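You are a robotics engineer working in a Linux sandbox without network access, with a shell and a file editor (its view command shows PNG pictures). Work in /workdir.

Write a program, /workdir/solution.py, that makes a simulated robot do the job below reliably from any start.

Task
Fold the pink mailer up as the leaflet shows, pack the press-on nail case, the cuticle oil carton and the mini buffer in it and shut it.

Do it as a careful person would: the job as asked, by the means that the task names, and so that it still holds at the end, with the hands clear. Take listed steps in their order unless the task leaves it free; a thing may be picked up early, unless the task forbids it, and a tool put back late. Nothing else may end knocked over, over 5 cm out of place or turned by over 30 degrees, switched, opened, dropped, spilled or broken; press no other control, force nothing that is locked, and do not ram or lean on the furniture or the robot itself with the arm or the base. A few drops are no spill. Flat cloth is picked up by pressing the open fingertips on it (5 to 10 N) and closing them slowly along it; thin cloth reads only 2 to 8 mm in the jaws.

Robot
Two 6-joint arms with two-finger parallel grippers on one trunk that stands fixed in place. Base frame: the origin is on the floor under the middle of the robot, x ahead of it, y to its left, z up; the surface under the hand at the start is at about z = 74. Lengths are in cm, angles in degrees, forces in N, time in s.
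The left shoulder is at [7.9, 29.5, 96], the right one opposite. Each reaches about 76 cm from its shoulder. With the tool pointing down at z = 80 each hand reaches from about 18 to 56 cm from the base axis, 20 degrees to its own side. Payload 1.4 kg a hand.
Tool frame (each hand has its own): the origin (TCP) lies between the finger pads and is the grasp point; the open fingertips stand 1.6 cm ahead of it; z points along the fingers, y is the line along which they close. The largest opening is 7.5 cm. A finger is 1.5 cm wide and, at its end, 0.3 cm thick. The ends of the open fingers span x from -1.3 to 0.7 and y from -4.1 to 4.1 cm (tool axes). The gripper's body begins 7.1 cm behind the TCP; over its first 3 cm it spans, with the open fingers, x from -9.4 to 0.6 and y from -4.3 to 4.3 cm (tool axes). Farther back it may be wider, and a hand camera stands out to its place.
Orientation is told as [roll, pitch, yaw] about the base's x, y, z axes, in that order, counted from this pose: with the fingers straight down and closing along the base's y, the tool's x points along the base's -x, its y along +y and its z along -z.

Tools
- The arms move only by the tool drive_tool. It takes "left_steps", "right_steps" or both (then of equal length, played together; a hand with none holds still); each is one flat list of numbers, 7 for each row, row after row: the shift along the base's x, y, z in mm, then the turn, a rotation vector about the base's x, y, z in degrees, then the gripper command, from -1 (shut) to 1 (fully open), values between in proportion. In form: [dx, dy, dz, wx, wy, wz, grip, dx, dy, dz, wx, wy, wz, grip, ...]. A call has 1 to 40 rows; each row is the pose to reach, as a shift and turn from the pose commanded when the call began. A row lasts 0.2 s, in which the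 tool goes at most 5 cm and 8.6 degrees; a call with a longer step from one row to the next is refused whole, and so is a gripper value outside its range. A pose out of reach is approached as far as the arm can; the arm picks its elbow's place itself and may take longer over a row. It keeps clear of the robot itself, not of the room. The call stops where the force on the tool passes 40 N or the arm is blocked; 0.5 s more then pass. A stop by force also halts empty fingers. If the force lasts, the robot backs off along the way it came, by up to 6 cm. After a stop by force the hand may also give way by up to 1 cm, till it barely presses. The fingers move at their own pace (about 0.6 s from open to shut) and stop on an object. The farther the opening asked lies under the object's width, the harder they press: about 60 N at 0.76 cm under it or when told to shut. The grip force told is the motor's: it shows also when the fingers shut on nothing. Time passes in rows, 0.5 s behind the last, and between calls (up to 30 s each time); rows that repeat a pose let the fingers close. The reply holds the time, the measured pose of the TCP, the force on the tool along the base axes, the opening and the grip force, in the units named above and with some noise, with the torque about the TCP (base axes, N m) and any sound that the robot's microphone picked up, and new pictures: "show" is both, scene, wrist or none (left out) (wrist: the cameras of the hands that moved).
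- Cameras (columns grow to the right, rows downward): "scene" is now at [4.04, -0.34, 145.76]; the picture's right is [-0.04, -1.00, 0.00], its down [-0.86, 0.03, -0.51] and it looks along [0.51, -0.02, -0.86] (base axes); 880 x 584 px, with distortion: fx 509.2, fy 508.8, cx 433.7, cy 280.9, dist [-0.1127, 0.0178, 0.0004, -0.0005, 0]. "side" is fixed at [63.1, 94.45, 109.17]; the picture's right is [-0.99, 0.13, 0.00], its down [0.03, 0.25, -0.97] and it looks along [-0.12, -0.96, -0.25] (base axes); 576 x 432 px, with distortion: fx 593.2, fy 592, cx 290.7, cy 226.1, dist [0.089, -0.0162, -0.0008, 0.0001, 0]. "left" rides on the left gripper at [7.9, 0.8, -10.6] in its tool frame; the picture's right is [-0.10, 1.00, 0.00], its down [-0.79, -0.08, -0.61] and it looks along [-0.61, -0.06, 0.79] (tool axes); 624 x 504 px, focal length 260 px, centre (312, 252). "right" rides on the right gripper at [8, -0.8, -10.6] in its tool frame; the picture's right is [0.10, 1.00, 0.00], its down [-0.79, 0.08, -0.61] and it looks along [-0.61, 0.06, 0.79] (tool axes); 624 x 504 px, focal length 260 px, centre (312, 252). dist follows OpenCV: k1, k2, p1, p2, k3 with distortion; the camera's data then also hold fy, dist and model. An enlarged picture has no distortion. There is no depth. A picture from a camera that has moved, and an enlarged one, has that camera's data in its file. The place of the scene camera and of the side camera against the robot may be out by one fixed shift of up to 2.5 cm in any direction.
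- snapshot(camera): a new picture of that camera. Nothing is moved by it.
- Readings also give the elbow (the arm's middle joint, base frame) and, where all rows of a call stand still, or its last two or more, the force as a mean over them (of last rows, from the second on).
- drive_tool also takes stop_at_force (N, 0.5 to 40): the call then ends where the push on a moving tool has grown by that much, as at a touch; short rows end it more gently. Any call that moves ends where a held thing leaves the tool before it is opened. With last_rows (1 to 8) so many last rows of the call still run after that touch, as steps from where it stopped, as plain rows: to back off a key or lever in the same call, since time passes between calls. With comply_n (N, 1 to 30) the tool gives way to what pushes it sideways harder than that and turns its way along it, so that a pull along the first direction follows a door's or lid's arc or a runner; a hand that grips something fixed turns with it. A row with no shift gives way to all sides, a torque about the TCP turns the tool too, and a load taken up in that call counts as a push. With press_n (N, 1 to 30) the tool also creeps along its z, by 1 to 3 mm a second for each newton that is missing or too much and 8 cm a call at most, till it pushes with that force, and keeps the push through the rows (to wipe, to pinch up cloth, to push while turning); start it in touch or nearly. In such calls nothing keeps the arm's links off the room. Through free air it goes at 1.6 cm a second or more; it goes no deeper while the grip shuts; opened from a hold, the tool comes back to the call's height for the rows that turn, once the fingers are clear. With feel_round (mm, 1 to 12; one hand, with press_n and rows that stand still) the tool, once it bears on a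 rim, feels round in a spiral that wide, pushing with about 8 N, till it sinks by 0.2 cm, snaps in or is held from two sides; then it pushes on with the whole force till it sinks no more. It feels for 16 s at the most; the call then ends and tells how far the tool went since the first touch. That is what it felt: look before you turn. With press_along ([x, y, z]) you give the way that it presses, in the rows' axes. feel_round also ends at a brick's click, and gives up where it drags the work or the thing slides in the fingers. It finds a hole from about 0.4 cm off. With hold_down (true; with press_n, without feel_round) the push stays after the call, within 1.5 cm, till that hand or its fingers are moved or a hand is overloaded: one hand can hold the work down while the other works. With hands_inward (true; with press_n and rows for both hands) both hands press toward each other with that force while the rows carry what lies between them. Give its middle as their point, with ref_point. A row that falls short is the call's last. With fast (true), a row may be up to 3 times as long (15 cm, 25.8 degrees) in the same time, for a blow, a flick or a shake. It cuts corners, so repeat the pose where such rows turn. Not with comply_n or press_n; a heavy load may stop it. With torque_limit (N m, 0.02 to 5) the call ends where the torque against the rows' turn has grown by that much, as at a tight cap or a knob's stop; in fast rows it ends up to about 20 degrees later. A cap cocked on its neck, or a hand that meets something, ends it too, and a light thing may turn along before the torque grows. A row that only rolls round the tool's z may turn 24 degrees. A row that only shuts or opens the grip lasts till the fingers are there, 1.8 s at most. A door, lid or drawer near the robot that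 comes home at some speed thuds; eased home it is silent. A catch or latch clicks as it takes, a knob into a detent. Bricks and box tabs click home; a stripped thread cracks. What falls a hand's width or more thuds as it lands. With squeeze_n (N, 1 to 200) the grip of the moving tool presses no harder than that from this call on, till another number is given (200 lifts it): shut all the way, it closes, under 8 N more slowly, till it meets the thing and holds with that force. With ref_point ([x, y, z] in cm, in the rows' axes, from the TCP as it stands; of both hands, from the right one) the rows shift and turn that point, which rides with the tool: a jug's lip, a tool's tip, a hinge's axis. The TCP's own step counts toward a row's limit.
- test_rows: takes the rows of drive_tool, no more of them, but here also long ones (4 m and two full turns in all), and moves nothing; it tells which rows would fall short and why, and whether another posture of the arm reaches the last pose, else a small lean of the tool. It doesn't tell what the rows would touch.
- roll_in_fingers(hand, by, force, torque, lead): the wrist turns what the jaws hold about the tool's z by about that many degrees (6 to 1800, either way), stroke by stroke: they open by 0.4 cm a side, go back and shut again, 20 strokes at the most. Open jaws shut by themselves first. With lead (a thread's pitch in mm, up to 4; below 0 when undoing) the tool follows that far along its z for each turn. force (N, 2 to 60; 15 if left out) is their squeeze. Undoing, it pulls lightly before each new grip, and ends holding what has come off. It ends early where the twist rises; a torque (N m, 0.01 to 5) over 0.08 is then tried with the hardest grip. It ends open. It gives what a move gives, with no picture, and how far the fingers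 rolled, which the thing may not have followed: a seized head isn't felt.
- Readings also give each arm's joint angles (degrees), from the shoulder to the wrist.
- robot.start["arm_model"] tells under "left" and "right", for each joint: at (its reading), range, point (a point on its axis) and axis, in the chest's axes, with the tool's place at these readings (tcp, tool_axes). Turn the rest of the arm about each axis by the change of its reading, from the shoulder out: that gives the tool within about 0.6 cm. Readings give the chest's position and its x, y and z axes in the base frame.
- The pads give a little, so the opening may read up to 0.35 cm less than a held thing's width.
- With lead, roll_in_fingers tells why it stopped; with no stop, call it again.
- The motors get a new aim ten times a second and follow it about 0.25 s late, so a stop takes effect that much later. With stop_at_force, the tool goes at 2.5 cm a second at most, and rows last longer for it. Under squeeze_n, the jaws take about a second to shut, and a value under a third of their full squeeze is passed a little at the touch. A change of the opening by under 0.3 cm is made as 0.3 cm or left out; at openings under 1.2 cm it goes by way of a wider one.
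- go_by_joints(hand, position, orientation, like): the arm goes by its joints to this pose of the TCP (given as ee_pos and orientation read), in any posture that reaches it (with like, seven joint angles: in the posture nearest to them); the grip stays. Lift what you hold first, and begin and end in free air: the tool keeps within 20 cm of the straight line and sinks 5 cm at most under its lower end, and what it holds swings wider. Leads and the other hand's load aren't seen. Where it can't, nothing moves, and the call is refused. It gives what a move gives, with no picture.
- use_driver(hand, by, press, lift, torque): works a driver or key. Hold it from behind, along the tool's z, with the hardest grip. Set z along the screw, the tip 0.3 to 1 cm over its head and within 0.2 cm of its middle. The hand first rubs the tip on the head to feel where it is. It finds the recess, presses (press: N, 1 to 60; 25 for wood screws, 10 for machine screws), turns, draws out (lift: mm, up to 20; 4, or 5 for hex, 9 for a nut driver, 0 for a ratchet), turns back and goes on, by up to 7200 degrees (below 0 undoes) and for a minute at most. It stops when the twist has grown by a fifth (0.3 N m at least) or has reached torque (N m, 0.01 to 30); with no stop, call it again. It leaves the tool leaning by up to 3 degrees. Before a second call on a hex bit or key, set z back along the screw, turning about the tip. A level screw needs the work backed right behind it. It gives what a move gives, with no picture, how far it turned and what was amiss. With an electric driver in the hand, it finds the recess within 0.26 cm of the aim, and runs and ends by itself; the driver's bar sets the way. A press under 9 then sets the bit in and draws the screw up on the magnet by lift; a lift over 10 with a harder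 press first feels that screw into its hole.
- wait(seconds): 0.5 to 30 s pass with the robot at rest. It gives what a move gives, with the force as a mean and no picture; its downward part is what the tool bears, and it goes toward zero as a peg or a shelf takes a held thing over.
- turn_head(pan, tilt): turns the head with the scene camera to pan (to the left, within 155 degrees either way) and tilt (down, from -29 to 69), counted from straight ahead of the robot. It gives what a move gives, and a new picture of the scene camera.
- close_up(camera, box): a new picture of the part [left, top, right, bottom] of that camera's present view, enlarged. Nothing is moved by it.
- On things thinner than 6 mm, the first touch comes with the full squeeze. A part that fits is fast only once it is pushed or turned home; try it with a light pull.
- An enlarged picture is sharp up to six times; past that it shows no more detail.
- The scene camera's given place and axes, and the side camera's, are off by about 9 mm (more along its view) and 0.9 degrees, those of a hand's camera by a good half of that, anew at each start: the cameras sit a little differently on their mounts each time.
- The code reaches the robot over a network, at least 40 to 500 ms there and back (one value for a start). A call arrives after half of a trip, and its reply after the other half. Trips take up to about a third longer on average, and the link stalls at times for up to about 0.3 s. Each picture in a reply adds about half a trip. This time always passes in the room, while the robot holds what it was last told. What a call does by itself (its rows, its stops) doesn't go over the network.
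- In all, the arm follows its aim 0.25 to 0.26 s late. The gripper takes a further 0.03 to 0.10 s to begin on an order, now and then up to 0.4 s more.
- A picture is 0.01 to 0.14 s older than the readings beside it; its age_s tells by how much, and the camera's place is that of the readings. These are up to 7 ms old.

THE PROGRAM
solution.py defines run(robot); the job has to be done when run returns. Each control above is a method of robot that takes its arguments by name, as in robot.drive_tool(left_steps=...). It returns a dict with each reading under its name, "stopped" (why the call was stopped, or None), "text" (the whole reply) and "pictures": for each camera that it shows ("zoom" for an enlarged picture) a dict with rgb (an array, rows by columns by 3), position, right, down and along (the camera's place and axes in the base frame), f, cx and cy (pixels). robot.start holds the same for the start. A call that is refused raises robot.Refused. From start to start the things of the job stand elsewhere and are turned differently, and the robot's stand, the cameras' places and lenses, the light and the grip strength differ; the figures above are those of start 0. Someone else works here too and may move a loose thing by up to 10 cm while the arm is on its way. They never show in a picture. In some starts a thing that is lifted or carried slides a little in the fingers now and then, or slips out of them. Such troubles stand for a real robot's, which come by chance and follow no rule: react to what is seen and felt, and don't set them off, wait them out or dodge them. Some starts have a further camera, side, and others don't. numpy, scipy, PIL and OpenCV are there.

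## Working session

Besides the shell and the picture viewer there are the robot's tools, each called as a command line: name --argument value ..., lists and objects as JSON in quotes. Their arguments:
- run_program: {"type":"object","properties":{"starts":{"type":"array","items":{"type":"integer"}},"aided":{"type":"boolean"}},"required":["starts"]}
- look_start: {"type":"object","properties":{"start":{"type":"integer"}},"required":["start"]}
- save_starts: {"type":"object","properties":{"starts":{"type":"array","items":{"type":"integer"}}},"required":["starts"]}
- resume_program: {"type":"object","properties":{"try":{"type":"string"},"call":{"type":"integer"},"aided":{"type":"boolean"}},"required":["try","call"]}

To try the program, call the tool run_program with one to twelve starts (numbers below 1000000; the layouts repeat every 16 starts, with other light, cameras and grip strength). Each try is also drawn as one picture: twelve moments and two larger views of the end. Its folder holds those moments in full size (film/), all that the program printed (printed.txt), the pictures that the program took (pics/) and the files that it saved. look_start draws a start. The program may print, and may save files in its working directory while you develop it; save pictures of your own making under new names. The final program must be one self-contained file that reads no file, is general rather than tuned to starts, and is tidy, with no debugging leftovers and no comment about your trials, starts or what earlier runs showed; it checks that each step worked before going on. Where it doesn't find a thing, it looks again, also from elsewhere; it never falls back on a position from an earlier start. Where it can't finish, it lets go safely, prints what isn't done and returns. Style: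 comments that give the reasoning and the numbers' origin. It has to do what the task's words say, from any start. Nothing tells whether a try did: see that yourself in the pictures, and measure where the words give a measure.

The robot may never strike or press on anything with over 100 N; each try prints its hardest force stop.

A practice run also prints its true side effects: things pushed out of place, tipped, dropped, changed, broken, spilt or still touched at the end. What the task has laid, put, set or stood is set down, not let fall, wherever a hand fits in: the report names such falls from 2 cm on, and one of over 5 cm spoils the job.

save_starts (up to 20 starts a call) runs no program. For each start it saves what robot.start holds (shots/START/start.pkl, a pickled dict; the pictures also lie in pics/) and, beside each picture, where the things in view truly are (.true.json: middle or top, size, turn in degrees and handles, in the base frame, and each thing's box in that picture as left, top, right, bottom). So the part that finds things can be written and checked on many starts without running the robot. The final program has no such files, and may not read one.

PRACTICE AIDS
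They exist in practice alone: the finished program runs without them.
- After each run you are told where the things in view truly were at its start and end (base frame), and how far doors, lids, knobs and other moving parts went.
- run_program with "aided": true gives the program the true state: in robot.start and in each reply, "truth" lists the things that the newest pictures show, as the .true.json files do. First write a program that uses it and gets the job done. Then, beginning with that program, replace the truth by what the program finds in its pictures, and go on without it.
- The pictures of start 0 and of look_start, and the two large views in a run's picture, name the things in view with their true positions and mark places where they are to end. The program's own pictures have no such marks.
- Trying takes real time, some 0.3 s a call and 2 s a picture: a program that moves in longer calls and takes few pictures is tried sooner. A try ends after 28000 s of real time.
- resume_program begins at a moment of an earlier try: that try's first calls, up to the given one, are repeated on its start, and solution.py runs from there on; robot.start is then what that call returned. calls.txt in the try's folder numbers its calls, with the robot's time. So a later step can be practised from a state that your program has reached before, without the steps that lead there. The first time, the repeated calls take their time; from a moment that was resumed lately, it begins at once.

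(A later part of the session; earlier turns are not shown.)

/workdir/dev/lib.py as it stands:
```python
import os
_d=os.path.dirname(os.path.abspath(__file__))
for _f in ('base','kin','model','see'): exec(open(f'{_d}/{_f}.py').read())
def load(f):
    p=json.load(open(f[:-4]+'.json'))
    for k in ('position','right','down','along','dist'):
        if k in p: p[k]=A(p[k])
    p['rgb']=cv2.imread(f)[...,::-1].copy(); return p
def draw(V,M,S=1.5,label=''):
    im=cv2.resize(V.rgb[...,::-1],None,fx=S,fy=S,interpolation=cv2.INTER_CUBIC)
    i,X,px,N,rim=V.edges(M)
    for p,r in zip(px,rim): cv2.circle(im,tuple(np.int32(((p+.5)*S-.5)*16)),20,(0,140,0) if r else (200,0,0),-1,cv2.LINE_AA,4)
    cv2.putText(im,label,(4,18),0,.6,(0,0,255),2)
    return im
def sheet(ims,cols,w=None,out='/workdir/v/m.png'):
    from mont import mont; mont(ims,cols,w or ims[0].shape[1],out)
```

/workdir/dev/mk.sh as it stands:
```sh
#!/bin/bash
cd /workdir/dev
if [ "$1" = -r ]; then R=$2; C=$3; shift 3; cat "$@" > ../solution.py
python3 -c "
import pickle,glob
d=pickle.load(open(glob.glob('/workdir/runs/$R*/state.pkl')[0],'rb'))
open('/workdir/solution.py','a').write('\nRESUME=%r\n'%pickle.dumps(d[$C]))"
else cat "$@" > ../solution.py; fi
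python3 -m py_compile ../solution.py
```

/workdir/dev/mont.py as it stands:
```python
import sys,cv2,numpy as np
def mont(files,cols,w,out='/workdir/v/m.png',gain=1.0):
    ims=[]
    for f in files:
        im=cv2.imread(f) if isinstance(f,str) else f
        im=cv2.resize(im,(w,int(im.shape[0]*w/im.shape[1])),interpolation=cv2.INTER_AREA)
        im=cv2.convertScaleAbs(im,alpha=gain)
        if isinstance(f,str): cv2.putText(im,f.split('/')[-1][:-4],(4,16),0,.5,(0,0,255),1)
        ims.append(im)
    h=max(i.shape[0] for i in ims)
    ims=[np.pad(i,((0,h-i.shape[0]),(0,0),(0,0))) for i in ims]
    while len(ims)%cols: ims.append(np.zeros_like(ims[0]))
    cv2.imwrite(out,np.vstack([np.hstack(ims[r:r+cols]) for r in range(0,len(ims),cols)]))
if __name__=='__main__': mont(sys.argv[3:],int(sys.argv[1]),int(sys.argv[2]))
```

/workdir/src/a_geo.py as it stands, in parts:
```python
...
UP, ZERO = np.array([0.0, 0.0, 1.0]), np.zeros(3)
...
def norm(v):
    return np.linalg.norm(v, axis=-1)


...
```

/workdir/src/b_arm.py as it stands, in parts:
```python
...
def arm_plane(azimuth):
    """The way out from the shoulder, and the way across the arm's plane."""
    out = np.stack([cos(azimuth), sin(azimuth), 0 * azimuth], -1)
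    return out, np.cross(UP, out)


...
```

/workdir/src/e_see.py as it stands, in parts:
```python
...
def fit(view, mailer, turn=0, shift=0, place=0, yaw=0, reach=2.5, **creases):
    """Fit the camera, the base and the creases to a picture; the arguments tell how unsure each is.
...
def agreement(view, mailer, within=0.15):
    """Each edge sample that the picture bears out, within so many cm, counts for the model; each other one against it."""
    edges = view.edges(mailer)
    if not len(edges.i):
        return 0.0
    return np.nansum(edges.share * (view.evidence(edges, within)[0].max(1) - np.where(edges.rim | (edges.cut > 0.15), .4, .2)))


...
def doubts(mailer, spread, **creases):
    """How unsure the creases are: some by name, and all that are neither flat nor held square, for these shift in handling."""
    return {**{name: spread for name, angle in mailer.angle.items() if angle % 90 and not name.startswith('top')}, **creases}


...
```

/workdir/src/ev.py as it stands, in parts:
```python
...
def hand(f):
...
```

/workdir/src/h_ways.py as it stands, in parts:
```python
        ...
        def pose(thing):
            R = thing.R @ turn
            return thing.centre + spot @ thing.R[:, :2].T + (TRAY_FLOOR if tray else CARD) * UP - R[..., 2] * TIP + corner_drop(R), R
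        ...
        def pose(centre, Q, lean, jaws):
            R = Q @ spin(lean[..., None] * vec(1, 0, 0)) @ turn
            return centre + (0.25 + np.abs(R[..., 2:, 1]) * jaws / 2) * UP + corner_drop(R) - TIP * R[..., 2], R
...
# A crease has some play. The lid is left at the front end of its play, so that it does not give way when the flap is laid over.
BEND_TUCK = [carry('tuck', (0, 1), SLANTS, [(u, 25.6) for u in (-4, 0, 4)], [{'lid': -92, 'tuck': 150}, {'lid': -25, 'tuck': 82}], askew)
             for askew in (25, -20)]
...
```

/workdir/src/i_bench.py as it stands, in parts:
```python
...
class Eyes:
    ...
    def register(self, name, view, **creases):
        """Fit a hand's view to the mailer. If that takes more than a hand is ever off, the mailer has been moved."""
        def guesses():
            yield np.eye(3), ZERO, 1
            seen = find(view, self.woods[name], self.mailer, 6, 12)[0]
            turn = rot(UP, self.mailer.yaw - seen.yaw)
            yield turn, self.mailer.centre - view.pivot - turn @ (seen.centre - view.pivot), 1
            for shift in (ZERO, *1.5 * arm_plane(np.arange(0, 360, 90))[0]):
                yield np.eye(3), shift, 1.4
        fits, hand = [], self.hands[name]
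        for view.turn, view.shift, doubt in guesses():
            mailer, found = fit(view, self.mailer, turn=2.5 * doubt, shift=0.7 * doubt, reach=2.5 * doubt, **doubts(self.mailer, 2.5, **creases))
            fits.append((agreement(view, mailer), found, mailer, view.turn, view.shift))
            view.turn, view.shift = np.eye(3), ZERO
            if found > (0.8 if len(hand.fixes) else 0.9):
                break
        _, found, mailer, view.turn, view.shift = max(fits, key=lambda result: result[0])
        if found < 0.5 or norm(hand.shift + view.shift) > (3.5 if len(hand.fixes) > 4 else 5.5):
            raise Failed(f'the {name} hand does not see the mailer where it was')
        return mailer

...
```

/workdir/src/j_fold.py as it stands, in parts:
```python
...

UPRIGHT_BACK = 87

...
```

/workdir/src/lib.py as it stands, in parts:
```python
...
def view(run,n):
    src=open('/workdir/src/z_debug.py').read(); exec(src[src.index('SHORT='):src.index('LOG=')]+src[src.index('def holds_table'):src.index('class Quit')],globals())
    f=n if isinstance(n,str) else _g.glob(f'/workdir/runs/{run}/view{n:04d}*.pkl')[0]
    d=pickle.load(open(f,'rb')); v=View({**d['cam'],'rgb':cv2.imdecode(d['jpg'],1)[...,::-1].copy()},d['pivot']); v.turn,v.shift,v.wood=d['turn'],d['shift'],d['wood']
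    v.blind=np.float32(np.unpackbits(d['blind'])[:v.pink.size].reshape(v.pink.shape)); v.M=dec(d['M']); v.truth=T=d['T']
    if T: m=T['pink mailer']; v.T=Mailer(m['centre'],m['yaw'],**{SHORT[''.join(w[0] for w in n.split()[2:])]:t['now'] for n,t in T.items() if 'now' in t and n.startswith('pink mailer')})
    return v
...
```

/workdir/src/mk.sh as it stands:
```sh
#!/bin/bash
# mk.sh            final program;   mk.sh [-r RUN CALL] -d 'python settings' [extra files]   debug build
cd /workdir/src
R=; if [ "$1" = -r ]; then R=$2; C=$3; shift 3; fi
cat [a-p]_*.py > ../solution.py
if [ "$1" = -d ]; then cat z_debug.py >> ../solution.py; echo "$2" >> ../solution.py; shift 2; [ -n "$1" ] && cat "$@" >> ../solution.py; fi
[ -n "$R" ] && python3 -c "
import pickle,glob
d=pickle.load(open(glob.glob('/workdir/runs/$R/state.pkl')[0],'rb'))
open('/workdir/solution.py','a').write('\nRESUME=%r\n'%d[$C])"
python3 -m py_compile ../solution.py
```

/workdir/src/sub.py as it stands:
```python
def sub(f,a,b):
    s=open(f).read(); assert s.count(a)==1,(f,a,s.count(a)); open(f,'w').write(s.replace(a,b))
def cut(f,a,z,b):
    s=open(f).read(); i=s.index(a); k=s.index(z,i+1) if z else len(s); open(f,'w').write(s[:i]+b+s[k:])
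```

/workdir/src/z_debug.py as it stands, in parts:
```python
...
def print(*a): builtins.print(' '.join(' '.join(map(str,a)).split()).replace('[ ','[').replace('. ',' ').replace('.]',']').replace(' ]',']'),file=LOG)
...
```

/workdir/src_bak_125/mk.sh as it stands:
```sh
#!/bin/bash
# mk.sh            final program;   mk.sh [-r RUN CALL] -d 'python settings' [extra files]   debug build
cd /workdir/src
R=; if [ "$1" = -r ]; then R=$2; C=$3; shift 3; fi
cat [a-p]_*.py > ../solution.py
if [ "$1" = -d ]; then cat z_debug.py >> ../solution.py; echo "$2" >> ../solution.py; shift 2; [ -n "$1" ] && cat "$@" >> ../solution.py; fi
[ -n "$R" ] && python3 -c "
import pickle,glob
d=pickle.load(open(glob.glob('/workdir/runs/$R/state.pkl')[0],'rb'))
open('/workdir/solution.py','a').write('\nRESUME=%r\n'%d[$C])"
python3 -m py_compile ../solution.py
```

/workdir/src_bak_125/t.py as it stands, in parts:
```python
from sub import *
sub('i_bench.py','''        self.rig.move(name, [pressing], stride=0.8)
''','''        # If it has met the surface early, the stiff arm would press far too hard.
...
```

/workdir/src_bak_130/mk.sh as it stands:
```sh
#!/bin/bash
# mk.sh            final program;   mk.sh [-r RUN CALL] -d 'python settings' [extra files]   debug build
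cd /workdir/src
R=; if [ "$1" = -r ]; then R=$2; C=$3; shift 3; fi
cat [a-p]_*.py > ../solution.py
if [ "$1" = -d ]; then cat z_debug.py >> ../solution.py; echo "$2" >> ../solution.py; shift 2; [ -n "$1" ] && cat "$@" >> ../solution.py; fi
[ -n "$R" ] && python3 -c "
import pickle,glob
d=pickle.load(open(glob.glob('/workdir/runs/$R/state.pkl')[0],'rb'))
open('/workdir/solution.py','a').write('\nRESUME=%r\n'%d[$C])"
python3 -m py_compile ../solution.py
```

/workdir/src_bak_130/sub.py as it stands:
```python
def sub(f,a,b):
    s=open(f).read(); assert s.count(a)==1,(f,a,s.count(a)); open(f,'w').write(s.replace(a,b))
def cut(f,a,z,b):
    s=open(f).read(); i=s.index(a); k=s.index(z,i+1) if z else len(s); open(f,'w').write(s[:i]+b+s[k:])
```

```bash
cd /workdir/src; ./lg 132_start37 385 | grep -v " look\| grip" | cut -c1-200
```

```text
407 stock front~84/85 back~62/61 outerL~51/56 topL~55/40 innerL~55/68 {back=61 bearR=84 outerL=56 topL=40 innerL=68}
== 407 roll the side walls in 200s
407 PLAN roll_over 1.5 l| r
416 measure l 0.2 fearL~95/89 bearL~90/89 topL~55/39 innerL~53/68 {back=89 bearR=87 outerL=51}
418-421 follow outerL 90/90 [-8.4 -4.2 1.6] {back=79 bearR=89 fearL=92 outerL=90 x=41.5}
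424 measure l 0.2 bearR~95/87 fearL~96/90 bearL~80/90 outerL~89/90 topL~55/39 innerL~53/69 {back=88 fearL=90}
424-428 follow topL 99/56 innerL 52/100 [0.2 -0.3 4.7] {topL=56 innerL=100}
451 stock front~84/85 back~63/61 fearL~96/88 bearL~81/89 outerL~51/55 topL~54/40 innerL~55/70 {back=61 bearR=84 outerL=55 topL=40 innerL=70 x=40.7}
== 451 roll the side walls in 362s
451 PLAN roll_over 1.5 l| r
461 measure l 0.2 fearL~94/88 bearL~82/89 topL~56/39 innerL~54/70 {back=88 bearR=87 outerL=51}
463-466 follow outerL 90/90 [-7.9 -3 0.8] {back=78 bearR=92 outerL=90 x=41.8 yaw=-70}
469 measure l 0.3 bearR~83/90 fearL~97/90 bearL~80/90 wingL~93/86 outerL~89/90 topL~56/40 innerL~54/71 {back=87 bearR=90 x=41.1 yaw=-73}
469-473 follow topL 99/54 innerL 50/99 [-0.6 0.2 4.6] {outerL=88 topL=54 innerL=99}
496 stock front~84/85 back~62/61 fearL~98/88 bearL~80/89 outerL~51/64 topL~56/40 innerL~56/70 {back=61 bearR=84 outerL=64 topL=40 innerL=70 y=-14.3}
498 stock fearL~97/88 outerL~50/64 topL~56/40 innerL~56/70 
Not done: roll the side walls in, pack the press-on nail case, pack the cuticle oil carton, pack the mini buffer, put the tray back, set the wings squ
```

```bash
cd /workdir/src; sed -i 's/UPRIGHT_BACK = 87/UPRIGHT_BACK = 86.5/' j_fold.py; ./mk.sh -r 130_start37 343 -d 'TRIES=3; MAX_TIME=100; STOP_AT="pack"'; ./lg 130_start32 198 262 | grep -v "grip" | cut -c1-230; ./lg 130_start36 108 292 | grep -v " grip\| look . 0\| feel" | cut -c1-230
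```

```text
198 stock back~67/65 lid~-63/-61 bearR~0/-1 bearL~0/-1 {back=65 lid=-61 bearR=-1 wingR=83 bearL=-1}
== 198 raise the front wall 1148s
198 SLIDE [38 -2.4 -120.7] [40 -9 -120] [10.6 18.5] wingR
200 look r 0.3 wingR~87/83 
209 stock {back=60 wingR=86 x=38.6 y=-7.9 yaw=-119}
209 PLAN sweep_over 1.6 l| r
211 look r 0.4 back~62/60 lid~-62/-61 
231-239 follow front 100/2 [0.2 -6 1.9] {back=54 x=39.8 yaw=-131}
244 measure l 0.0 front~53/2 back~61/54 fearR~0/0 fearL~0/0 
Trying to raise the front wall: the left hand does not see the mailer where it was.
260 stock front~0/2 fearR~0/0 fearL~0/0 {lid=-63}
== 260 raise the front wall 1381s
260 SLIDE [39.7 -8.9 -130.5] [40 -9 -120] [10.6 18.5] wingR
262 look r 0.2 wingR~89/86 
108 measure r 0.4 wingR~93/92 {wingR=92}
== 108 raise the back wall 387s
110 SLIDE [31.2 -16.8 -80.1] [43 -18 -120] [10.6 18.5] wingR
122 stock {wingR=88 x=42.3 y=-18.6 yaw=-120}
122 PLAN z_fold 2.5 r| l
134-143 follow back 140/142 lid -116/-118 wingR 80/80 [1.4 6.7 10.7] {back=142 lid=-118 bearR=-16 wingR=80}
>> 148 left the arm would meet the other arm; short by 2.3 cm and 2.0 degrees)
Trying to raise the back wall: the left hand fell short: the arm would meet the other arm.
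165 stock back~64/65 lid~-58/-59 wingR~92/91 {back=65 lid=-59 bearR=-4 wingR=91 bearL=-4 x=41.6 y=-17.4}
== 165 raise the front wall 617s
165 PLAN sweep_over 1.7 l| r
187-196 follow front 100/97 [-1.4 -14.3 1.8] {front=97 back=61 lid=-63 yaw=-125}
201 measure l 0.7 front~48/49 fearR~0/0 fearL~0/0 {front=49}
== 201 raise the front wall 787s
201 PLAN sweep_over 2.0 l| r
211 look l 1.3 front~50/49 
215-227 follow front 146/152 [-6 -15.3 20.9] {front=152 fearR=-47 fearL=-44 yaw=-128}
232 measure l 0.5 front~81/76 fearR~-25/-22 fearL~-8/-20 {front=76 fearR=-22 fearL=-20}
== 232 raise the front wall 895s
232 PLAN sweep_over 1.7 l| r
Trying to raise the front wall: the left hand does not see the mailer where it was.
250 stock front~76/76 fearR~-23/-22 fearL~-18/-20 {x=42.3}
== 250 raise the front wall 966s
250 PLAN sweep_over 1.7 l| r
257 look l 1.0 front~76/76 
261-270 follow front 143/153 [-7.7 -20.8 22] {front=153 fearR=-51 fearL=-46}
275 measure l 0.0 front~80/90 fearR~-23/-25 fearL~-18/-23 {front=90 fearR=-25 fearL=-23}
Trying to raise the front wall: the left hand does not see the mailer where it was.
291 stock front~90/90 fearR~-25/-25 fearL~-21/-23 {y=-18.5}
== 291 raise the front wall 1108s
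291 SLIDE [42.2 -19.3 -125.1] [37 -21 -130] [6.5 -8.6] front
```

resume_program --try "130_start37" --call 343 --aided true

```text
start 37: the program ran to its end; ended at 834 s after 55 calls; force stops 0; side effects: none; picture: runs/133_start37/film.png
truly, at the start (base frame, cm): pink mailer middle [30.6, -13.9, 74.1], turned -106.0 degrees; press-on nail case middle [59.9, 16.3, 75.2], turned -45.0 degrees; pink mailer inside top [30.9, -14.0, 74.3], turned -106.0 degrees; cuticle oil carton middle [54.8, 11.3, 75.2], turned -45.0 degrees; mini buffer middle [50.8, 7.3, 75.2], turned -45.0 degrees; pink mailer left inner wall middle [36.1, 5.2, 74.1], turned to 0.0 degrees (shut 90.0, open 0.0); pink mailer left wall top middle [35.1, 2.0, 74.1], turned to 0.0 degrees (shut 90.0, open 0.0); pink mailer left outer wall middle [34.2, -1.4, 74.1], turned to -0.0 degrees (shut 90.0, open 0.0); pink mailer left front ear middle [25.3, 0.2, 74.1], turned to -0.0 degrees (shut 90.0, open 0.0); pink mailer front wall middle [21.9, -11.4, 74.1], turned to 0.0 degrees (shut 90.0, open 0.0); cream order tray middle [55.7, 12.1, 74.6], turned -45.0 degrees; pink mailer right outer wall middle [27.0, -26.4, 74.1], turned to -0.0 degrees (shut 90.0, open 0.0); pink mailer back wall middle [39.3, -16.4, 74.1], turned to -0.0 degrees (shut 90.0, open 0.0); pink mailer right front ear middle [18.6, -23.1, 74.1], turned to -0.0 degrees (shut 90.0, open 0.0); pink mailer left back ear middle [42.5, -4.7, 74.1], turned to 0.0 degrees (shut 90.0, open 0.0); pink mailer right back ear middle [35.8, -28.0, 74.1], turned to 0.0 degrees (shut 90.0, open 0.0)
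truly, at the end (base frame, cm): pink mailer middle [40.4, -13.6, 74.1], turned -76.0 degrees; press-on nail case middle [59.9, 16.3, 75.2], turned -45.0 degrees; pink mailer inside top [40.8, -13.5, 74.3], turned -76.0 degrees; cuticle oil carton middle [54.8, 11.3, 75.2], turned -45.0 degrees; mini buffer middle [50.8, 7.3, 75.2], turned -45.0 degrees; mailer leaflet middle [47.8, -51.9, 87.3], turned -141.0 degrees; pink mailer right lid wing middle [52.3, -19.7, 85.2], turned to 86.1 degrees (shut 90.0, open 0.0); pink mailer right inner wall middle [45.2, -32.9, 74.2], turned to 0.0 degrees (shut 90.0, open 0.0); pink mailer right front ear middle [39.4, -23.7, 77.3], turned to 89.3 degrees (shut 90.0, open 0.0); pink mailer right wall top middle [44.4, -29.6, 74.2], turned to 0.0 degrees (shut 90.0, open 0.0); pink mailer right back ear middle [46.0, -22.3, 77.2], turned to 83.8 degrees (shut 90.0, open 0.0); pink mailer right outer wall middle [43.5, -26.2, 74.2], turned to 0.5 degrees (shut 90.0, open 0.0)
truly, parts that move: pink mailer left inner wall turns from 90 (shut) to 0 (open) degrees: 0 at the start, -2.3 to 111.3 on the way, 99.5 at the end; pink mailer left wall top turns from 90 (shut) to 0 (open) degrees: 0 at the start, -2.5 to 99.3 on the way, 79.8 at the end; pink mailer left outer wall turns from 90 (shut) to 0 (open) degrees: -0 at the start, -3.2 to 91.2 on the way, 89.6 at the end; pink mailer left front ear turns from 90 (shut) to 0 (open) degrees: -0 at the start, -0 to 100.7 on the way, 89.5 at the end; pink mailer front wall turns from 90 (shut) to 0 (open) degrees: 0 at the start, 0 to 87.9 on the way, 87.9 at the end; pink mailer right outer wall turns from 90 (shut) to 0 (open) degrees: -0 at the start, -0 to 7.2 on the way, 0.5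 at the end; pink mailer back wall turns from 90 (shut) to 0 (open) degrees: -0 at the start, -0 to 91.5 on the way, 89.1 at the end; pink mailer right front ear turns from 90 (shut) to 0 (open) degrees: -0 at the start, -0 to 89.5 on the way, 89.3 at the end
== 398 roll the side walls in (198s, t=832)
```

```bash
cd /workdir/src; ./lg 133_start37 375 | grep -v " look\| grip" | cut -c1-200
```

```text
378 measure l 0.5 fearR~102/89 bearL~95/103 outerL~91/91 topL~27/43 innerL~26/10 {back=89 fearL=95 bearL=103 topL=43}
378-383 follow outerL 90/90 topL 99/99 innerL 52/53 [1.5 0.4 4.7] {fearL=90 bearL=90 topL=99 innerL=53}
>> 389 heard: click, click
398 stock front~90/88 back~90/89 outerL~90/90 {front=88 bearR=84 topL=80 innerL=100}
== 398 roll the side walls in 198s
```

```bash
cd /workdir/src; sed -i 's/UPRIGHT_BACK = 86.5/UPRIGHT_BACK = 86/' j_fold.py; grep -E "^(2[0-9][0-9]) (look|measure) l" /workdir/runs/130_start36/log.txt | cut -c1-110; cat lib.py | sed -n '1,40p'; cd /workdir/runs/130_start36; ls | grep -E "fit02[3-7]"; python3 /workdir/dev/mont.py 3 520 fit0235.jpg fit0275.jpg fit0232.jpg || python3 /workdir/dev/mont.py 3 520 fit0234.jpg fit0275.jpg fit0232.jpg
```

```text
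201 measure l by0.7 [1.2 1 -2.1][6 5 1] front~48/49 fearR~0/0 fearL~0/0 d[-0 -0.8]-0 {front=49}
211 look l by1.3 [1.5 1.3 -1.1][7 8 0] front~50/49 d[-0 -0.8]-0
232 measure l by0.5 [1.7 1.2 -0.8][8 9 1] front~81/76 fearR~-25/-22 fearL~-8/-20 d[-0.1 -0.7]0 {front=76 fearR
234 look l by0.0 [1.5 1.2 -0.4][8 9 1] front~81/76 fearL~-8/-20 d[-0.1 -0.7]0
257 look l by1.0 [1 1.3 -0.4][7 8 0] front~76/76 d[-0.3 -0.8]1
275 measure l by0.0 [1.1 1.4 -0.5][7 8 0] front~80/90 fearR~-23/-25 fearL~-18/-23 d[-0.2 -0.8]0 {front=90 fear
import glob as _g, json, os, sys, time, pickle
for _f in sorted(_g.glob('/workdir/src/[a-p]_*.py')): exec(compile(open(_f).read(), _f, 'exec'))
np.set_printoptions(precision=2, suppress=True, linewidth=200)
def load(f):
    p=json.load(open(f[:-4]+'.json'))
    for k in ('position','right','down','along','dist'):
        if k in p: p[k]=vec(p[k])
    p['rgb']=cv2.imread(f)[...,::-1].copy(); return p
def sheet(ims,cols,w=None,out='/workdir/v/m.png'):
    sys.path.append('/workdir/dev'); from mont import mont; mont(ims,cols,w or ims[0].shape[1],out)
def why(S,M,way,top=3,hands=HANDS):
    steps=list(way.steps(M,way.turn,way.spot))
    for h in hands:
        rows=[]
        for i in range(len(way.turn)):
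            c={}
            for k,st in enumerate(steps):
                X,r,m=body(h,st.p[i],st.R[i],st.jaws); q=ik(h,st.p[i],st.R[i])[0]; lim=np.minimum(q-RANGES[:,0],RANGES[:,1]-q)
                d={('J%d'%(lim.argmin()+1) if lim.min()<=m+1e-6 else 'reach'):((m-3)/5,'')}
                off=np.maximum(CHEST[0]-X,X-CHEST[1])
                G={'chest':norm(np.maximum(off,0))+np.minimum(off.max(-1),0),'table':X[:,2]-TABLE+way.allowance('table')}
                G.update({'thing%d'%n:t.gap(X) for n,t in enumerate([S.table,*S.things.values()])})
                G.update({n:(st.mailer.gap(n,X)+way.allowance(n)-r)*WORTH+r for n in PANELS if st.mailer.outline(n)[:,2].max()>TABLE+.5})
                for n,g in G.items(): b=(g-r).argmin(); d[n]=((g-r)[b],str(BALLS[b,:3].round()).replace('. ',' ') if b<len(BALLS) else 'arm')
                for n,(v,b) in d.items():
                    if n not in c or v<c[n][0]: c[n]=(v,k,b)
            w=sorted(c.items(),key=lambda e:e[1][0])[:3]; rows.append((w[0][1][0],i,w))
        for v,i,w in sorted(rows,key=lambda e:-e[0])[:top]:
            R=M.R.T@steps[1].R[i]; print('  ',h[0],i,'z',R[:,2].round(1),'x',R[:,0].round(1),way.spot[i],*[f'{n} {a:.1f}@{k}{b}' for n,(a,k,b) in w])
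def top(p,z=74):
    X,Y=np.meshgrid(np.arange(105,10,-1/2),np.arange(62,-72,-1/2),indexing='ij')
    m=project(p,np.stack([X,Y,0*X+z],-1).reshape(-1,3)).reshape(*X.shape,2)
    return lambda im:cv2.remap(im,np.float32(m),None,1)
def shot(s,cam='scene',run=102): return load(sorted(_g.glob(f'/workdir/runs/{run}_start{s}/pics/*{cam}.png'))[-1])
def truth(s): return {t['name']:t for t in json.load(open(f'/workdir/shots/{s}/pics/000_scene.true.json'))['things']}
SET=(0,1,2,3,4,5,6,7,8,11,12,14)
def headview(p):
    v=View(p); cv2.fillPoly(v.blind,[np.int32(project(p,vec([(18,y,85.4) for y in range(-45,46,5)]+[(0,45,85.4),(0,-45,85.4)])))],1); return v
def survey(s):
    v=headview(shot(s)); w=v.wood=wood_colour(v); M,q=find(v,w,Mailer((45,-5),0),40); M,f=fit(v,M,turn=.6,shift=1.5,place=9,yaw=9)
fit0232.jpg
fit0232h.jpg
fit0234.jpg
fit0250h.jpg
fit0252.jpg
fit0257.jpg
fit0275.jpg
fit0275h.jpg[ WARN:0@0.009] global loadsave.cpp:275 findDecoder imread_('fit0235.jpg'): can't open/read file: check file path/integrity
Traceback (most recent call last):
  File "/workdir/dev/mont.py", line 14, in <module>
    if __name__=='__main__': mont(sys.argv[3:],int(sys.argv[1]),int(sys.argv[2]))
                             ~~~~^^^^^^^^^^^^^^^^^^^^^^^^^^^^^^^^^^^^^^^^^^^^^^^^
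  File "/workdir/dev/mont.py", line 6, in mont
    im=cv2.resize(im,(w,int(im.shape[0]*w/im.shape[1])),interpolation=cv2.INTER_AREA)
                            ^^^^^^^^
AttributeError: 'NoneType' object has no attribute 'shape'
```

```bash
cd /workdir/src; sed -n '41,63p' lib.py; sed -n '95,233p' e_see.py
```

```text
    tray,qt=find(v,w,Thing(TRAY,vec(55,5,TABLE),0),40,90); return v,M,tray,Table(v,w,M,tray),(q,f,qt)

def state(run,n):
    import zlib,base64
    src=open('/workdir/src/z_debug.py').read(); exec(src[src.index('def holds_table'):src.index('class Quit')],globals())
    st=pickle.loads(zlib.decompress(base64.b64decode(pickle.load(open(f'/workdir/runs/{run}/state.pkl','rb'))[n])))
    j=Job.__new__(Job); j.__dict__.update(dec(st['job'])); return j
def view(run,n):
    src=open('/workdir/src/z_debug.py').read(); exec(src[src.index('SHORT='):src.index('LOG=')]+src[src.index('def holds_table'):src.index('class Quit')],globals())
    f=n if isinstance(n,str) else _g.glob(f'/workdir/runs/{run}/view{n:04d}*.pkl')[0]
    d=pickle.load(open(f,'rb')); v=View({**d['cam'],'rgb':cv2.imdecode(d['jpg'],1)[...,::-1].copy()},d['pivot']); v.turn,v.shift,v.wood=d['turn'],d['shift'],d['wood']
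    v.blind=np.float32(np.unpackbits(d['blind'])[:v.pink.size].reshape(v.pink.shape)); v.M=dec(d['M']); v.truth=T=d['T']
    if T: m=T['pink mailer']; v.T=Mailer(m['centre'],m['yaw'],**{SHORT[''.join(w[0] for w in n.split()[2:])]:t['now'] for n,t in T.items() if 'now' in t and n.startswith('pink mailer')})
    return v
def draw(v,M):
    im=v.rgb[...,::-1].copy(); im[v.blind>0]=im[v.blind>0]*.7; i,X,px,N,rim,*_=v.edges(M)
    for p,r in zip(px,rim): cv2.circle(im,tuple(np.int32(p*16)),20,(0,140,0) if r else (200,0,0),-1,cv2.LINE_AA,4)
    return im
def tabim(v,tab):
    im=np.uint8(np.dstack([tab.map.of(v,v.rgb[...,k]) for k in (2,1,0)])); im[tab.free<0,2]=255; im[tab.inside<0]//=2; return im[::-1,::-1][20:215].copy()
_state=state
def state(run,n):
    j=_state(run,n); j.space.__dict__.setdefault('bias',{h:np.zeros(6) for h in HANDS}); j.space.__dict__.setdefault('cramped',[]); return j
        scale, (px, N, cut) = self.scale(edges.X), (a[:, None] for a in (edges.px, edges.N, edges.cut))
        step = max(0.6, 0.06 * scale)
        n, k = int(reach * scale / step) + 1, round(max(0.27 * scale, 3) / step)
        offsets = np.arange(-n - k, n + k + 1)[:, None] * step

        def profile(image, by=0.0, slides=(-.7, 0, .7), border=cv2.BORDER_REPLICATE):
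            lines = [px + N * (offsets + by) + N[..., ::-1] * (-s * k * step, s * k * step) for s in slides]
            return np.mean([cv2.remap(image, np.float32(m), None, cv2.INTER_LINEAR, borderMode=border, borderValue=1) for m in lines], 0)

        def change(values, by):
            return values[:, k - by:len(offsets) - k - by] - values[:, k + by:len(offsets) - k + by]

        def likeness(strength):
            return strength.clip(0) ** 2 / (1 + strength ** 2)
        pink, light, red = profile(self.pink), profile(self.light), profile(self.red, cut[..., None] * scale / 2)
        # The outline is where the pink ends; an edge in front of other card is a step or a dark line in the lightness.
        furrow = (light[:, :-2 * k] + light[:, 2 * k:]) / 2 - light[:, k:-k]
        line = np.maximum(np.abs(change(light, 1)) / .16, furrow / .08) * (np.abs(change(pink, k)) < .25)
        border = np.where(edges.rim[:, None], likeness(change(pink, k // 2) / .09), 0.6 * likeness(line))
        # A cut face is white and black, and so less red than card or wood on either side.
        band, trust = likeness((np.minimum(red[:, :-2 * k], red[:, 2 * k:]) - red[:, k:-k]) / np.where(edges.rim[:, None], .03, .05)), np.clip(cut * scale - 1, 0, 1)
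        both = border + trust * np.where(edges.rim[:, None], .3, .8) * (band - border)
        return np.where(profile(self.blind, 0, (0,), cv2.BORDER_CONSTANT)[:, k:-k] < .01, both, np.nan), step


def best_offsets(J, likeness, share, prior, wide, rng):
    """The changes z (in units of their spread) that bring the edges, which move by J z, onto what looks like them."""
    n, rows, z = likeness.shape[1] // 2, np.arange(len(J)), np.zeros(J.shape[1])
    cover = np.eye(len(z))
    for blur in (6, 5, 4, 3, 2.5, 2) if wide else ():
        soft = cv2.GaussianBlur(cv2.dilate(np.float32(likeness), np.ones((1, int(blur) * 2 - 1))), (31, 1), blur / 1.5)
        soft, Z = np.pad(soft, ((0, 0), (1, 1)), constant_values=.1), rng.multivariate_normal(z, cover, 1500)
        score = soft[rows, np.clip(np.rint(Z @ J.T) + n + 1, 0, 2 * n + 2).astype(int)] @ share - 1.5 * dot(Z + prior, Z + prior)
        best = Z[np.argsort(-score)[:60]]
        z, cover = best.mean(0), np.cov(best.T) * 1.3 + 1e-4 * np.eye(len(z))
    offsets = np.arange(-n, n + 1)
    for width in np.geomspace(min(6, n / 2.5), 1.5, 8):
        near = np.exp(-.5 * ((offsets - (J @ z)[:, None]) / width) ** 2)
        pull = near * likeness ** 2
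        aim = pull @ offsets / (pull.sum(1) + 1e-9)
        weight = share * pull.sum(1) / (pull.sum(1) + 0.05 * near.sum(1) + 1e-9) / (4 * max(width, 2) ** 2)
        H = J.T @ (J * weight[:, None]) + np.eye(len(z))
        z = np.linalg.solve(H, J.T @ (weight * aim) - prior)
    return z


def fit(view, mailer, turn=0, shift=0, place=0, yaw=0, reach=2.5, **creases):
    """Fit the camera, the base and the creases to a picture; the arguments tell how unsure each is.

    Gives the mailer, and the share of its outline that was found.
    """
    spread = vec([turn] * 3 + [shift] * 3 + [place] * 2 + [yaw] + list(creases.values())) + 1e-3
    total, rng = 0 * spread, np.random.default_rng(0)
    for search in (reach, 1.0, 0.4):
        i, X, px, N, rim, _, share = edges = view.edges(mailer)
        if len(i) < 12:
            return mailer, 0.0
        cam, (likeness, step) = view.camera, view.evidence(edges, search)
        G = np.stack([dot(project(cam, X + e * .05) - px, N) / .05 for e in np.eye(3)], 1) / step

        def about(point):
            return np.radians(np.cross(X - point, G))
        J = [-about(view.pivot + view.shift), -G, G[:, :2], about(mailer.centre)[:, 2:]]
        for name in creases:
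            point, out, up = mailer.crease(name)
            J.append((about(point) @ np.cross(out, up) * MOVES_WITH[name][i])[:, None])
        J = np.hstack(J) * spread
        z = best_offsets(J, np.nan_to_num(likeness, nan=.1), share, total / spread, search > 1.5, rng)
        d = z * spread
        total += d
        view.turn, view.shift = spin(d[:3]) @ view.turn, view.shift + d[3:6]
        mailer = mailer.moved(mailer.centre[:2] + d[6:8], mailer.yaw + d[8])
        mailer = mailer.but(**{name: mailer.angle[name] + a for name, a in zip(creases, d[9:])})
    n = likeness.shape[1] // 2
    found = likeness[np.arange(len(i)), np.clip(np.rint(J @ z) + n, 0, 2 * n).astype(int)][rim]
    return mailer, share[rim] @ (found > .4) / max(share[rim] @ np.isfinite(found), 10)


def agreement(view, mailer, within=0.15):
    """Each edge sample that the picture bears out, within so many cm, counts for the model; each other one against it."""
    edges = view.edges(mailer)
    if not len(edges.i):
        return 0.0
    return np.nansum(edges.share * (view.evidence(edges, within)[0].max(1) - np.where(edges.rim | (edges.cut > 0.15), .4, .2)))


def likely_angles(mailer, name, spread, step):
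    low, high = {'lid': (-90, 92), 'win': (-15, 125), 'tuc': (-15, 172), 'fea': (-45, 115), 'bea': (-45, 115)}.get(name[:3], (0, 96))
    return np.unique(np.clip(mailer.angle[name] + np.arange(-4 * spread, 4 * spread + 1, step), low, high))


def with_angles(mailer, angles):
    """The two creases of a side wall's narrow top bend alike."""
    return mailer.but(**{twin: angle for name, angle in angles for twin in (name, name.replace('inner', 'top'))})


def scan(views, mailer, **creases):
    """Try one or two creases at all angles that they may have, for a bend that failed leaves them far from the expected ones."""
    def merit(state):
        return (sum(agreement(view, state, 0.15 * len(creases) ** 2) for view in views)
                - sum(abs(state.angle[name] - mailer.angle[name]) / spread for name, spread in creases.items()))
    choices = product(*(likely_angles(mailer, name, spread, 4 * len(creases)) for name, spread in creases.items()))
    return max((with_angles(mailer, zip(creases, choice)) for choice in choices), key=merit)


def doubts(mailer, spread, **creases):
    """How unsure the creases are: some by name, and all that are neither flat nor held square, for these shift in handling."""
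    return {**{name: spread for name, angle in mailer.angle.items() if angle % 90 and not name.startswith('top')}, **creases}


def refine(views, mailer, others, **creases):
    """Scan the creases: first those in doubt that hang on each other together, then each by itself, the others with their own spread."""
    for pair in (('back', 'lid'), ('lid', 'tuck'), ('outerL', 'innerL'), ('outerR', 'innerR')):
        if all(name in creases for name in pair):
            mailer = scan(views, mailer, **{name: creases[name] for name in pair})
            mailer = fit(views[-1], mailer, reach=1, **dict.fromkeys(pair, 5))[0]
    for name, spread in doubts(mailer, others, **creases).items():
        if name in creases or name not in ('back', 'lid'):
            mailer = scan(views, mailer, **{name: spread})
    return mailer


def mount_error(picture, p, R, opening):
    """The shift of a hand's camera (tool axes) that puts the open fingertips where it shows them; None if unclear."""
    tips, found = p + vec([(0.6, s * (opening / 2 + .15), TIP) for s in (-1, 1)]) @ R.T, []
    red = cv2.GaussianBlur(picture['rgb'][..., 0].astype(np.float32), (0, 0), 0.7)
    for x, y in np.int32(project(picture, tips)):
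        window = red[y - 30:y + 45, x - 30:x + 30]
        ground, finger = np.median(window[:8]), np.percentile(window, 5)
        dark = cv2.morphologyEx(np.uint8(window < .55 * finger + .45 * ground), cv2.MORPH_OPEN, np.ones((3, 3)))
        n, labels = cv2.connectedComponents(dark)
        rows, columns = np.nonzero(labels == 1 + np.argmax(np.bincount(labels[-1], minlength=n + 1)[1:]))
        if ground < 1.7 * finger + 10 or len(rows) < 100 or rows.min() < 3 or (rows <= rows.min() + 3).sum() > 45:
            return None
        found.append((x - 30 + columns[rows <= rows.min() + 2].mean(), y - 30.5 + rows.min()))
    best = least_squares(lambda d: (project({**picture, 'position': picture['position'] + R @ d}, tips) - found).ravel(), np.zeros(3))
    return best.x if np.abs(best.fun).max() < 2.5 and norm(best.x) < 2 else None
```

View /workdir/v/m.png

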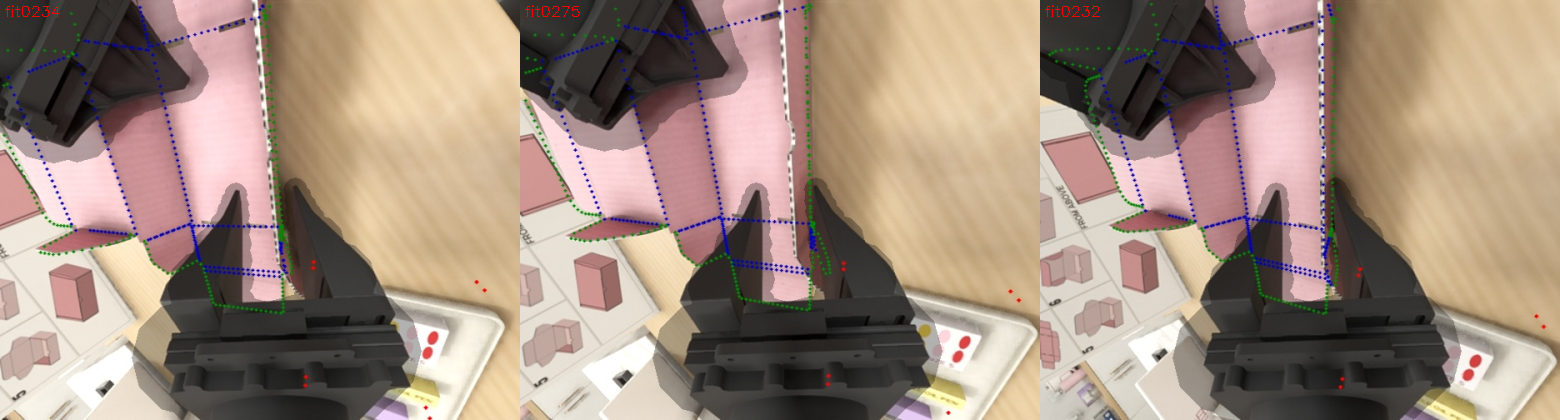

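```bash
cd /workdir/src; cat > t5.py <<'E'
from lib import *
for n,cr in ((234,dict(front=5)),(275,dict(front=26,fearR=11,fearL=11)),(232,dict(front=26,fearR=11,fearL=11)),(257,dict(front=5))):
    v=view('130_start36',f'/workdir/runs/130_start36/view{n:04d}l.pkl'); o=[]
    for sh,d in [(ZERO,1)]+[(s,1.4) for s in (ZERO, *1.5 * arm_plane(np.arange(0, 360, 90))[0])]:
        v.turn,v.shift=np.eye(3),sh
        M,f=fit(v,v.M,turn=2.5*d,shift=.7*d,reach=2.5*d,**doubts(v.M,2.5,**cr))
        o.append(f"{f:.2f} a{agreement(v,M):.0f} s{norm(v.shift):.1f} fr{M.angle['front']:.0f}")
    print(n,v.T.angle['front'],' | '.join(o))
E
python3 t5.py; ./lg 130_start32 703 792 | grep -v " grip\| feel" | cut -c1-210; ./lg 130_start45 676 726 | grep -v " grip\| feel" | cut -c1-210
```

```text
234 75.9 0.75 a34 s0.4 fr82 | 0.75 a34 s0.5 fr82 | 0.75 a33 s0.5 fr82 | 0.74 a26 s0.4 fr82 | 0.73 a28 s0.4 fr82 | 0.72 a34 s0.6 fr82
275 90.0 0.72 a21 s0.4 fr81 | 0.75 a28 s0.5 fr96 | 0.73 a22 s0.9 fr82 | 0.73 a21 s0.7 fr81 | 0.79 a29 s0.5 fr95 | 0.79 a22 s0.9 fr81
232 75.9 0.76 a27 s0.5 fr81 | 0.76 a27 s0.5 fr81 | 0.77 a26 s0.4 fr82 | 0.75 a26 s0.3 fr81 | 0.75 a27 s0.7 fr81 | 0.75 a27 s0.8 fr81
257 75.9 0.65 a22 s0.7 fr75 | 0.63 a22 s0.8 fr75 | 0.62 a23 s1.0 fr76 | 0.61 a24 s0.9 fr75 | 0.64 a21 s0.5 fr74 | 0.66 a22 s0.8 fr75
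703 goods tray[-43.5 23.3 0]13
== 703 bend the tuck flap 2884s
703 SLIDE [37.7 -10.1 -103.2] [40 0 -160] [6.5 -8.6] front
705 look r 0.6 front~90/89 
715 stock {x=39.5 y=0.2 yaw=-159}
715 PLAN carry 1.1 r| l
717 look l 0.4 {lid=-64}
722 look r 0.7 lid~-65/-64 tuck~0/1 
736 measure r 0.5 lid~-53/-53 tuck~79/77 {lid=-53 tuck=77}
== 736 shut the lid 3012s
736 PLAN tuck_in 1.3 r| l
745 look r 0.2 lid~-52/-53 tuck~79/77 {topL=86 innerL=93}
748-752 follow tuck 136/77 [1.2 2.6 3.2] {lid=-29}
754 measure r 0.3 lid~-27/-29 tuck~77/77 
Trying to shut the lid: the jaws did not get over the fold.
770 stock lid~-44/-49 tuck~75/77 {lid=-49}
== 770 bend the tuck flap 3132s
770 PLAN carry 1.1 r| l
777 look r 0.5 lid~-49/-49 tuck~78/77 
789 measure r 0.2 lid~-49/-48 tuck~84/82 {tuck=82}
== 789 shut the lid 3220s
789 PLAN tuck_in 0.8 r| l
680 measure r 0.7 lid~-53/-52 tuck~78/76 {lid=-52 tuck=76}
== 680 shut the lid 2802s
680 PLAN tuck_in 0.9 r| l
689 look r 0.5 lid~-52/-53 tuck~78/76 {topL=87}
692-697 follow tuck 136/144 [-3.6 5.6 0.1] {back=91 lid=-56 tuck=144}
699 measure r 0.4 lid~-53/-56 tuck~148/143 
699-710 follow lid 39/38 tuck 140/147 [4.1 6.6 0.3] {lid=38 tuck=147}
714 measure r 0.7 lid~53/38 tuck~127/147 {innerL=93}
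Trying to shut the lid: the jaws did not get over the fold.
723 stock lid~0/-6 tuck~70/72 {lid=-6 tuck=72 x=35.6 y=-3.6 yaw=-154}
== 723 bend the tuck flap 2956s
723 PLAN carry 1.1 r| l
```

```bash
cd /workdir/src; python3 - <<'E'
from sub import *
sub('i_bench.py',"""        if found < 0.5 or norm(hand.shift + view.shift) > (3.5 if len(hand.fixes) > 4 else 5.5):""",
"""        off = norm(view.shift + [hand.shift, hand.pose[0] - hand.raw[0]]).min()
        if found < 0.5 or off > (3.5 if len(hand.fixes) > 4 else 5.5):""")
sub('h_ways.py',"{'lid': -92, 'tuck': 150}","{'lid': -92, 'tuck': 154}")
E
./lg 130_start34 0 20 | cut -c1-200; ./tt2 130_start34 6 11; ./lg 130_start47 661 714 | grep -v " grip" | cut -c1-220; ./tt2 130_start47 669 678; grep -h "look_in" /workdir/runs/130_start{32,38}/log.txt | cut -c1-200
```

```text
== 0 find the mailer 0s
3 stock {x=44.9 y=-24.7 yaw=-71}
== 3 bend the wings 13s
3 SLIDE [46.3 -26.1 -71.1] [34 -12 -80] [-5 3] 7.5
5 look r 2.6 
>> 9 stopped in row 17 (right hand): the force on the tool passed its limit at 40 N (the readings are from after the stop); the commanded pose is now 
Trying to bend the wings: the right hand stopped: stopped in row 17 (right hand): the force on the tool passed its limit at 40 N (the readings are fro
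18 stock wingR~0/0 wingL~0/0 {x=35.3 y=-14.9 yaw=-76}
== 18 bend the wings 104s
18 PLAN flip_up 2.5 l| r
6 r [-5.1 2.8 1.3] [0.1 0.2 -0] [1 -0 -0] F[-0 0 3] o7.5
7 r [-5.1 2.9 0.4] [0.1 0.1 -0.1] [0 -1 -1] p[0 0 -6] F[1 2 11] o7.47
8 r [-5 2.8 0.1] [0 0.2 0.2] [0 -0 -1] p[0 0 -19] F[1 5 20] o7.47
9 r [-21.7 -3.6 0.6] [0 0 0] [0 0 0] F[-0 -3 1] o7.5
10 r [-21.7 -3.5 0.7] [-0.1 -0 -0] [0 -0 -0] F[-0 -1 1] o7.5
11 r [-21.6 -3.6 0.7] [-0.1 0.1 -0] [-0 0 -1] F[-1 1 0] o7.5
661 look_in carton[-0.8 -3 0.3]-0 true[-1.1 -3 0.2]0 t0 True
== 661 pack the mini buffer 2987s
664 stock 
666 goods tray[-28 12.4 0]-36 buffer[-31.8 6.5 0.4]-36 true[-32.2 6.6 0.4]-36 t0
666 PLAN pick_and_put 1.4 l [0 -16 5.7 0.7 90] z[0.2 0.5 -0.8] x[0.1 -0.9 -0.5]
668 look_at True 0.7
670 look_at True 0.1
>> 677 stopped in row 1 (left hand): the held thing left the tool; the commanded pose is now the measured one
Trying to pack the mini buffer: the left hand stopped: stopped in row 1 (left hand): the held thing left the tool; the commanded pose is now the measu
686 stock 
== 686 pack the mini buffer 3038s
688 stock 
690 goods tray[-28 12.4 0]-36 buffer[-32.2 5.4 0.4]-34 true[-32.8 5.5 0.4]-35 t0
690 PLAN pick_and_put 1.8 l [14 -16 5.7 0.7 90] z[0.2 0.5 -0.8] x[0.1 -0.9 -0.5]
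692 look_at True 1.0
694 look_at True 0.1
704 in_hand [0 0.6 0]
710 PLAN look_in 2.5 r [0 0] z[0 0 -1] x[1 0 0]
713 look_in buffer[5.3 0.3 0.3]-89 true[5.3 0.2 0.3]-90 t0 True
== 713 put the tray back 3112s
713 PLAN press_on 2.5 l [5 -1.3] z[0 0 -1] x[0.8 -0.6 0]
669 l [-31.8 6.4 3.6] [-0.1 0.1 -0.2] [0 -0 -0] F[0 2 3] o5.21
671 l [-31.6 6.6 3.5] [-0.2 -0.1 -0.3] [-1 -0 -0] F[1 0 3] o5.21
672 l [-31.8 6.6 2.8] [-0.3 -0.2 -0.3] [-0 -0 0] F[0 0 2] o5.21
673 l [-32 6.1 0.7] [-0.1 0.2 0] [1 -1 0] p[0 0 -3] F[2 -0 6] o5.21
674 l [-32 6.2 1] [-0.1 0.1 0.1] [0 -1 0] F[2 1 -2] o5.18
675 l [-32.1 6 1] [-0 0.3 0.1] [1 -1 0] F[1 3 0] o2.04
676 l [-32.1 5.6 3.3] [0.1 0.4 0.4] [1 -1 0] F[1 -1 -4] o2.16
677 l [-33 5.7 3.2] [0 0 0] [0 -0 -0] F[0 -1 -1] o0.0
678 l [-33 5.6 3.2] [-0 0 -0] [-0 -0 0] F[0 -1 0] o0.0
613 PLAN look_in 2.5 r [0 0] z[0 0 -1] x[1 0 0]
616 look_in case[-3.2 2.1 0.3]0 true[-3.2 1.3 0.3]1 t0 True
644 PLAN look_in 2.5 r [0 0] z[0 0 -1] x[1 0 0]
647 look_in carton[-0 -2.7 0.3]2 true[-0.5 -2.7 0.2]1 t0 True
688 PLAN look_in 2.5 r [0 0] z[0 0 -1] x[1 0 0]
691 look_in buffer[6.1 0.5 0.3]86 true[6.2 0.4 0.7]88 t90 True
488 PLAN look_in 2.5 r [0 0] z[0 0 -1] x[1 -0 0]
491 look_in case[-3.2 1.7 0.3]-2 true[-3.3 1.5 0.3]-1 t0 True
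531 PLAN look_in 2.5 r [0 0] z[0 0 -1] x[1 0 0]
534 look_in carton[2 -2.7 0.3]-1 true[0 -2.6 0.2]0 t0 True
559 PLAN look_in 2.5 r [0 0] z[0 0 -1] x[1 0 0]
562 look_in buffer[4.9 1.2 0.3]81 true[5 1.2 1.2]83 t15 True
```

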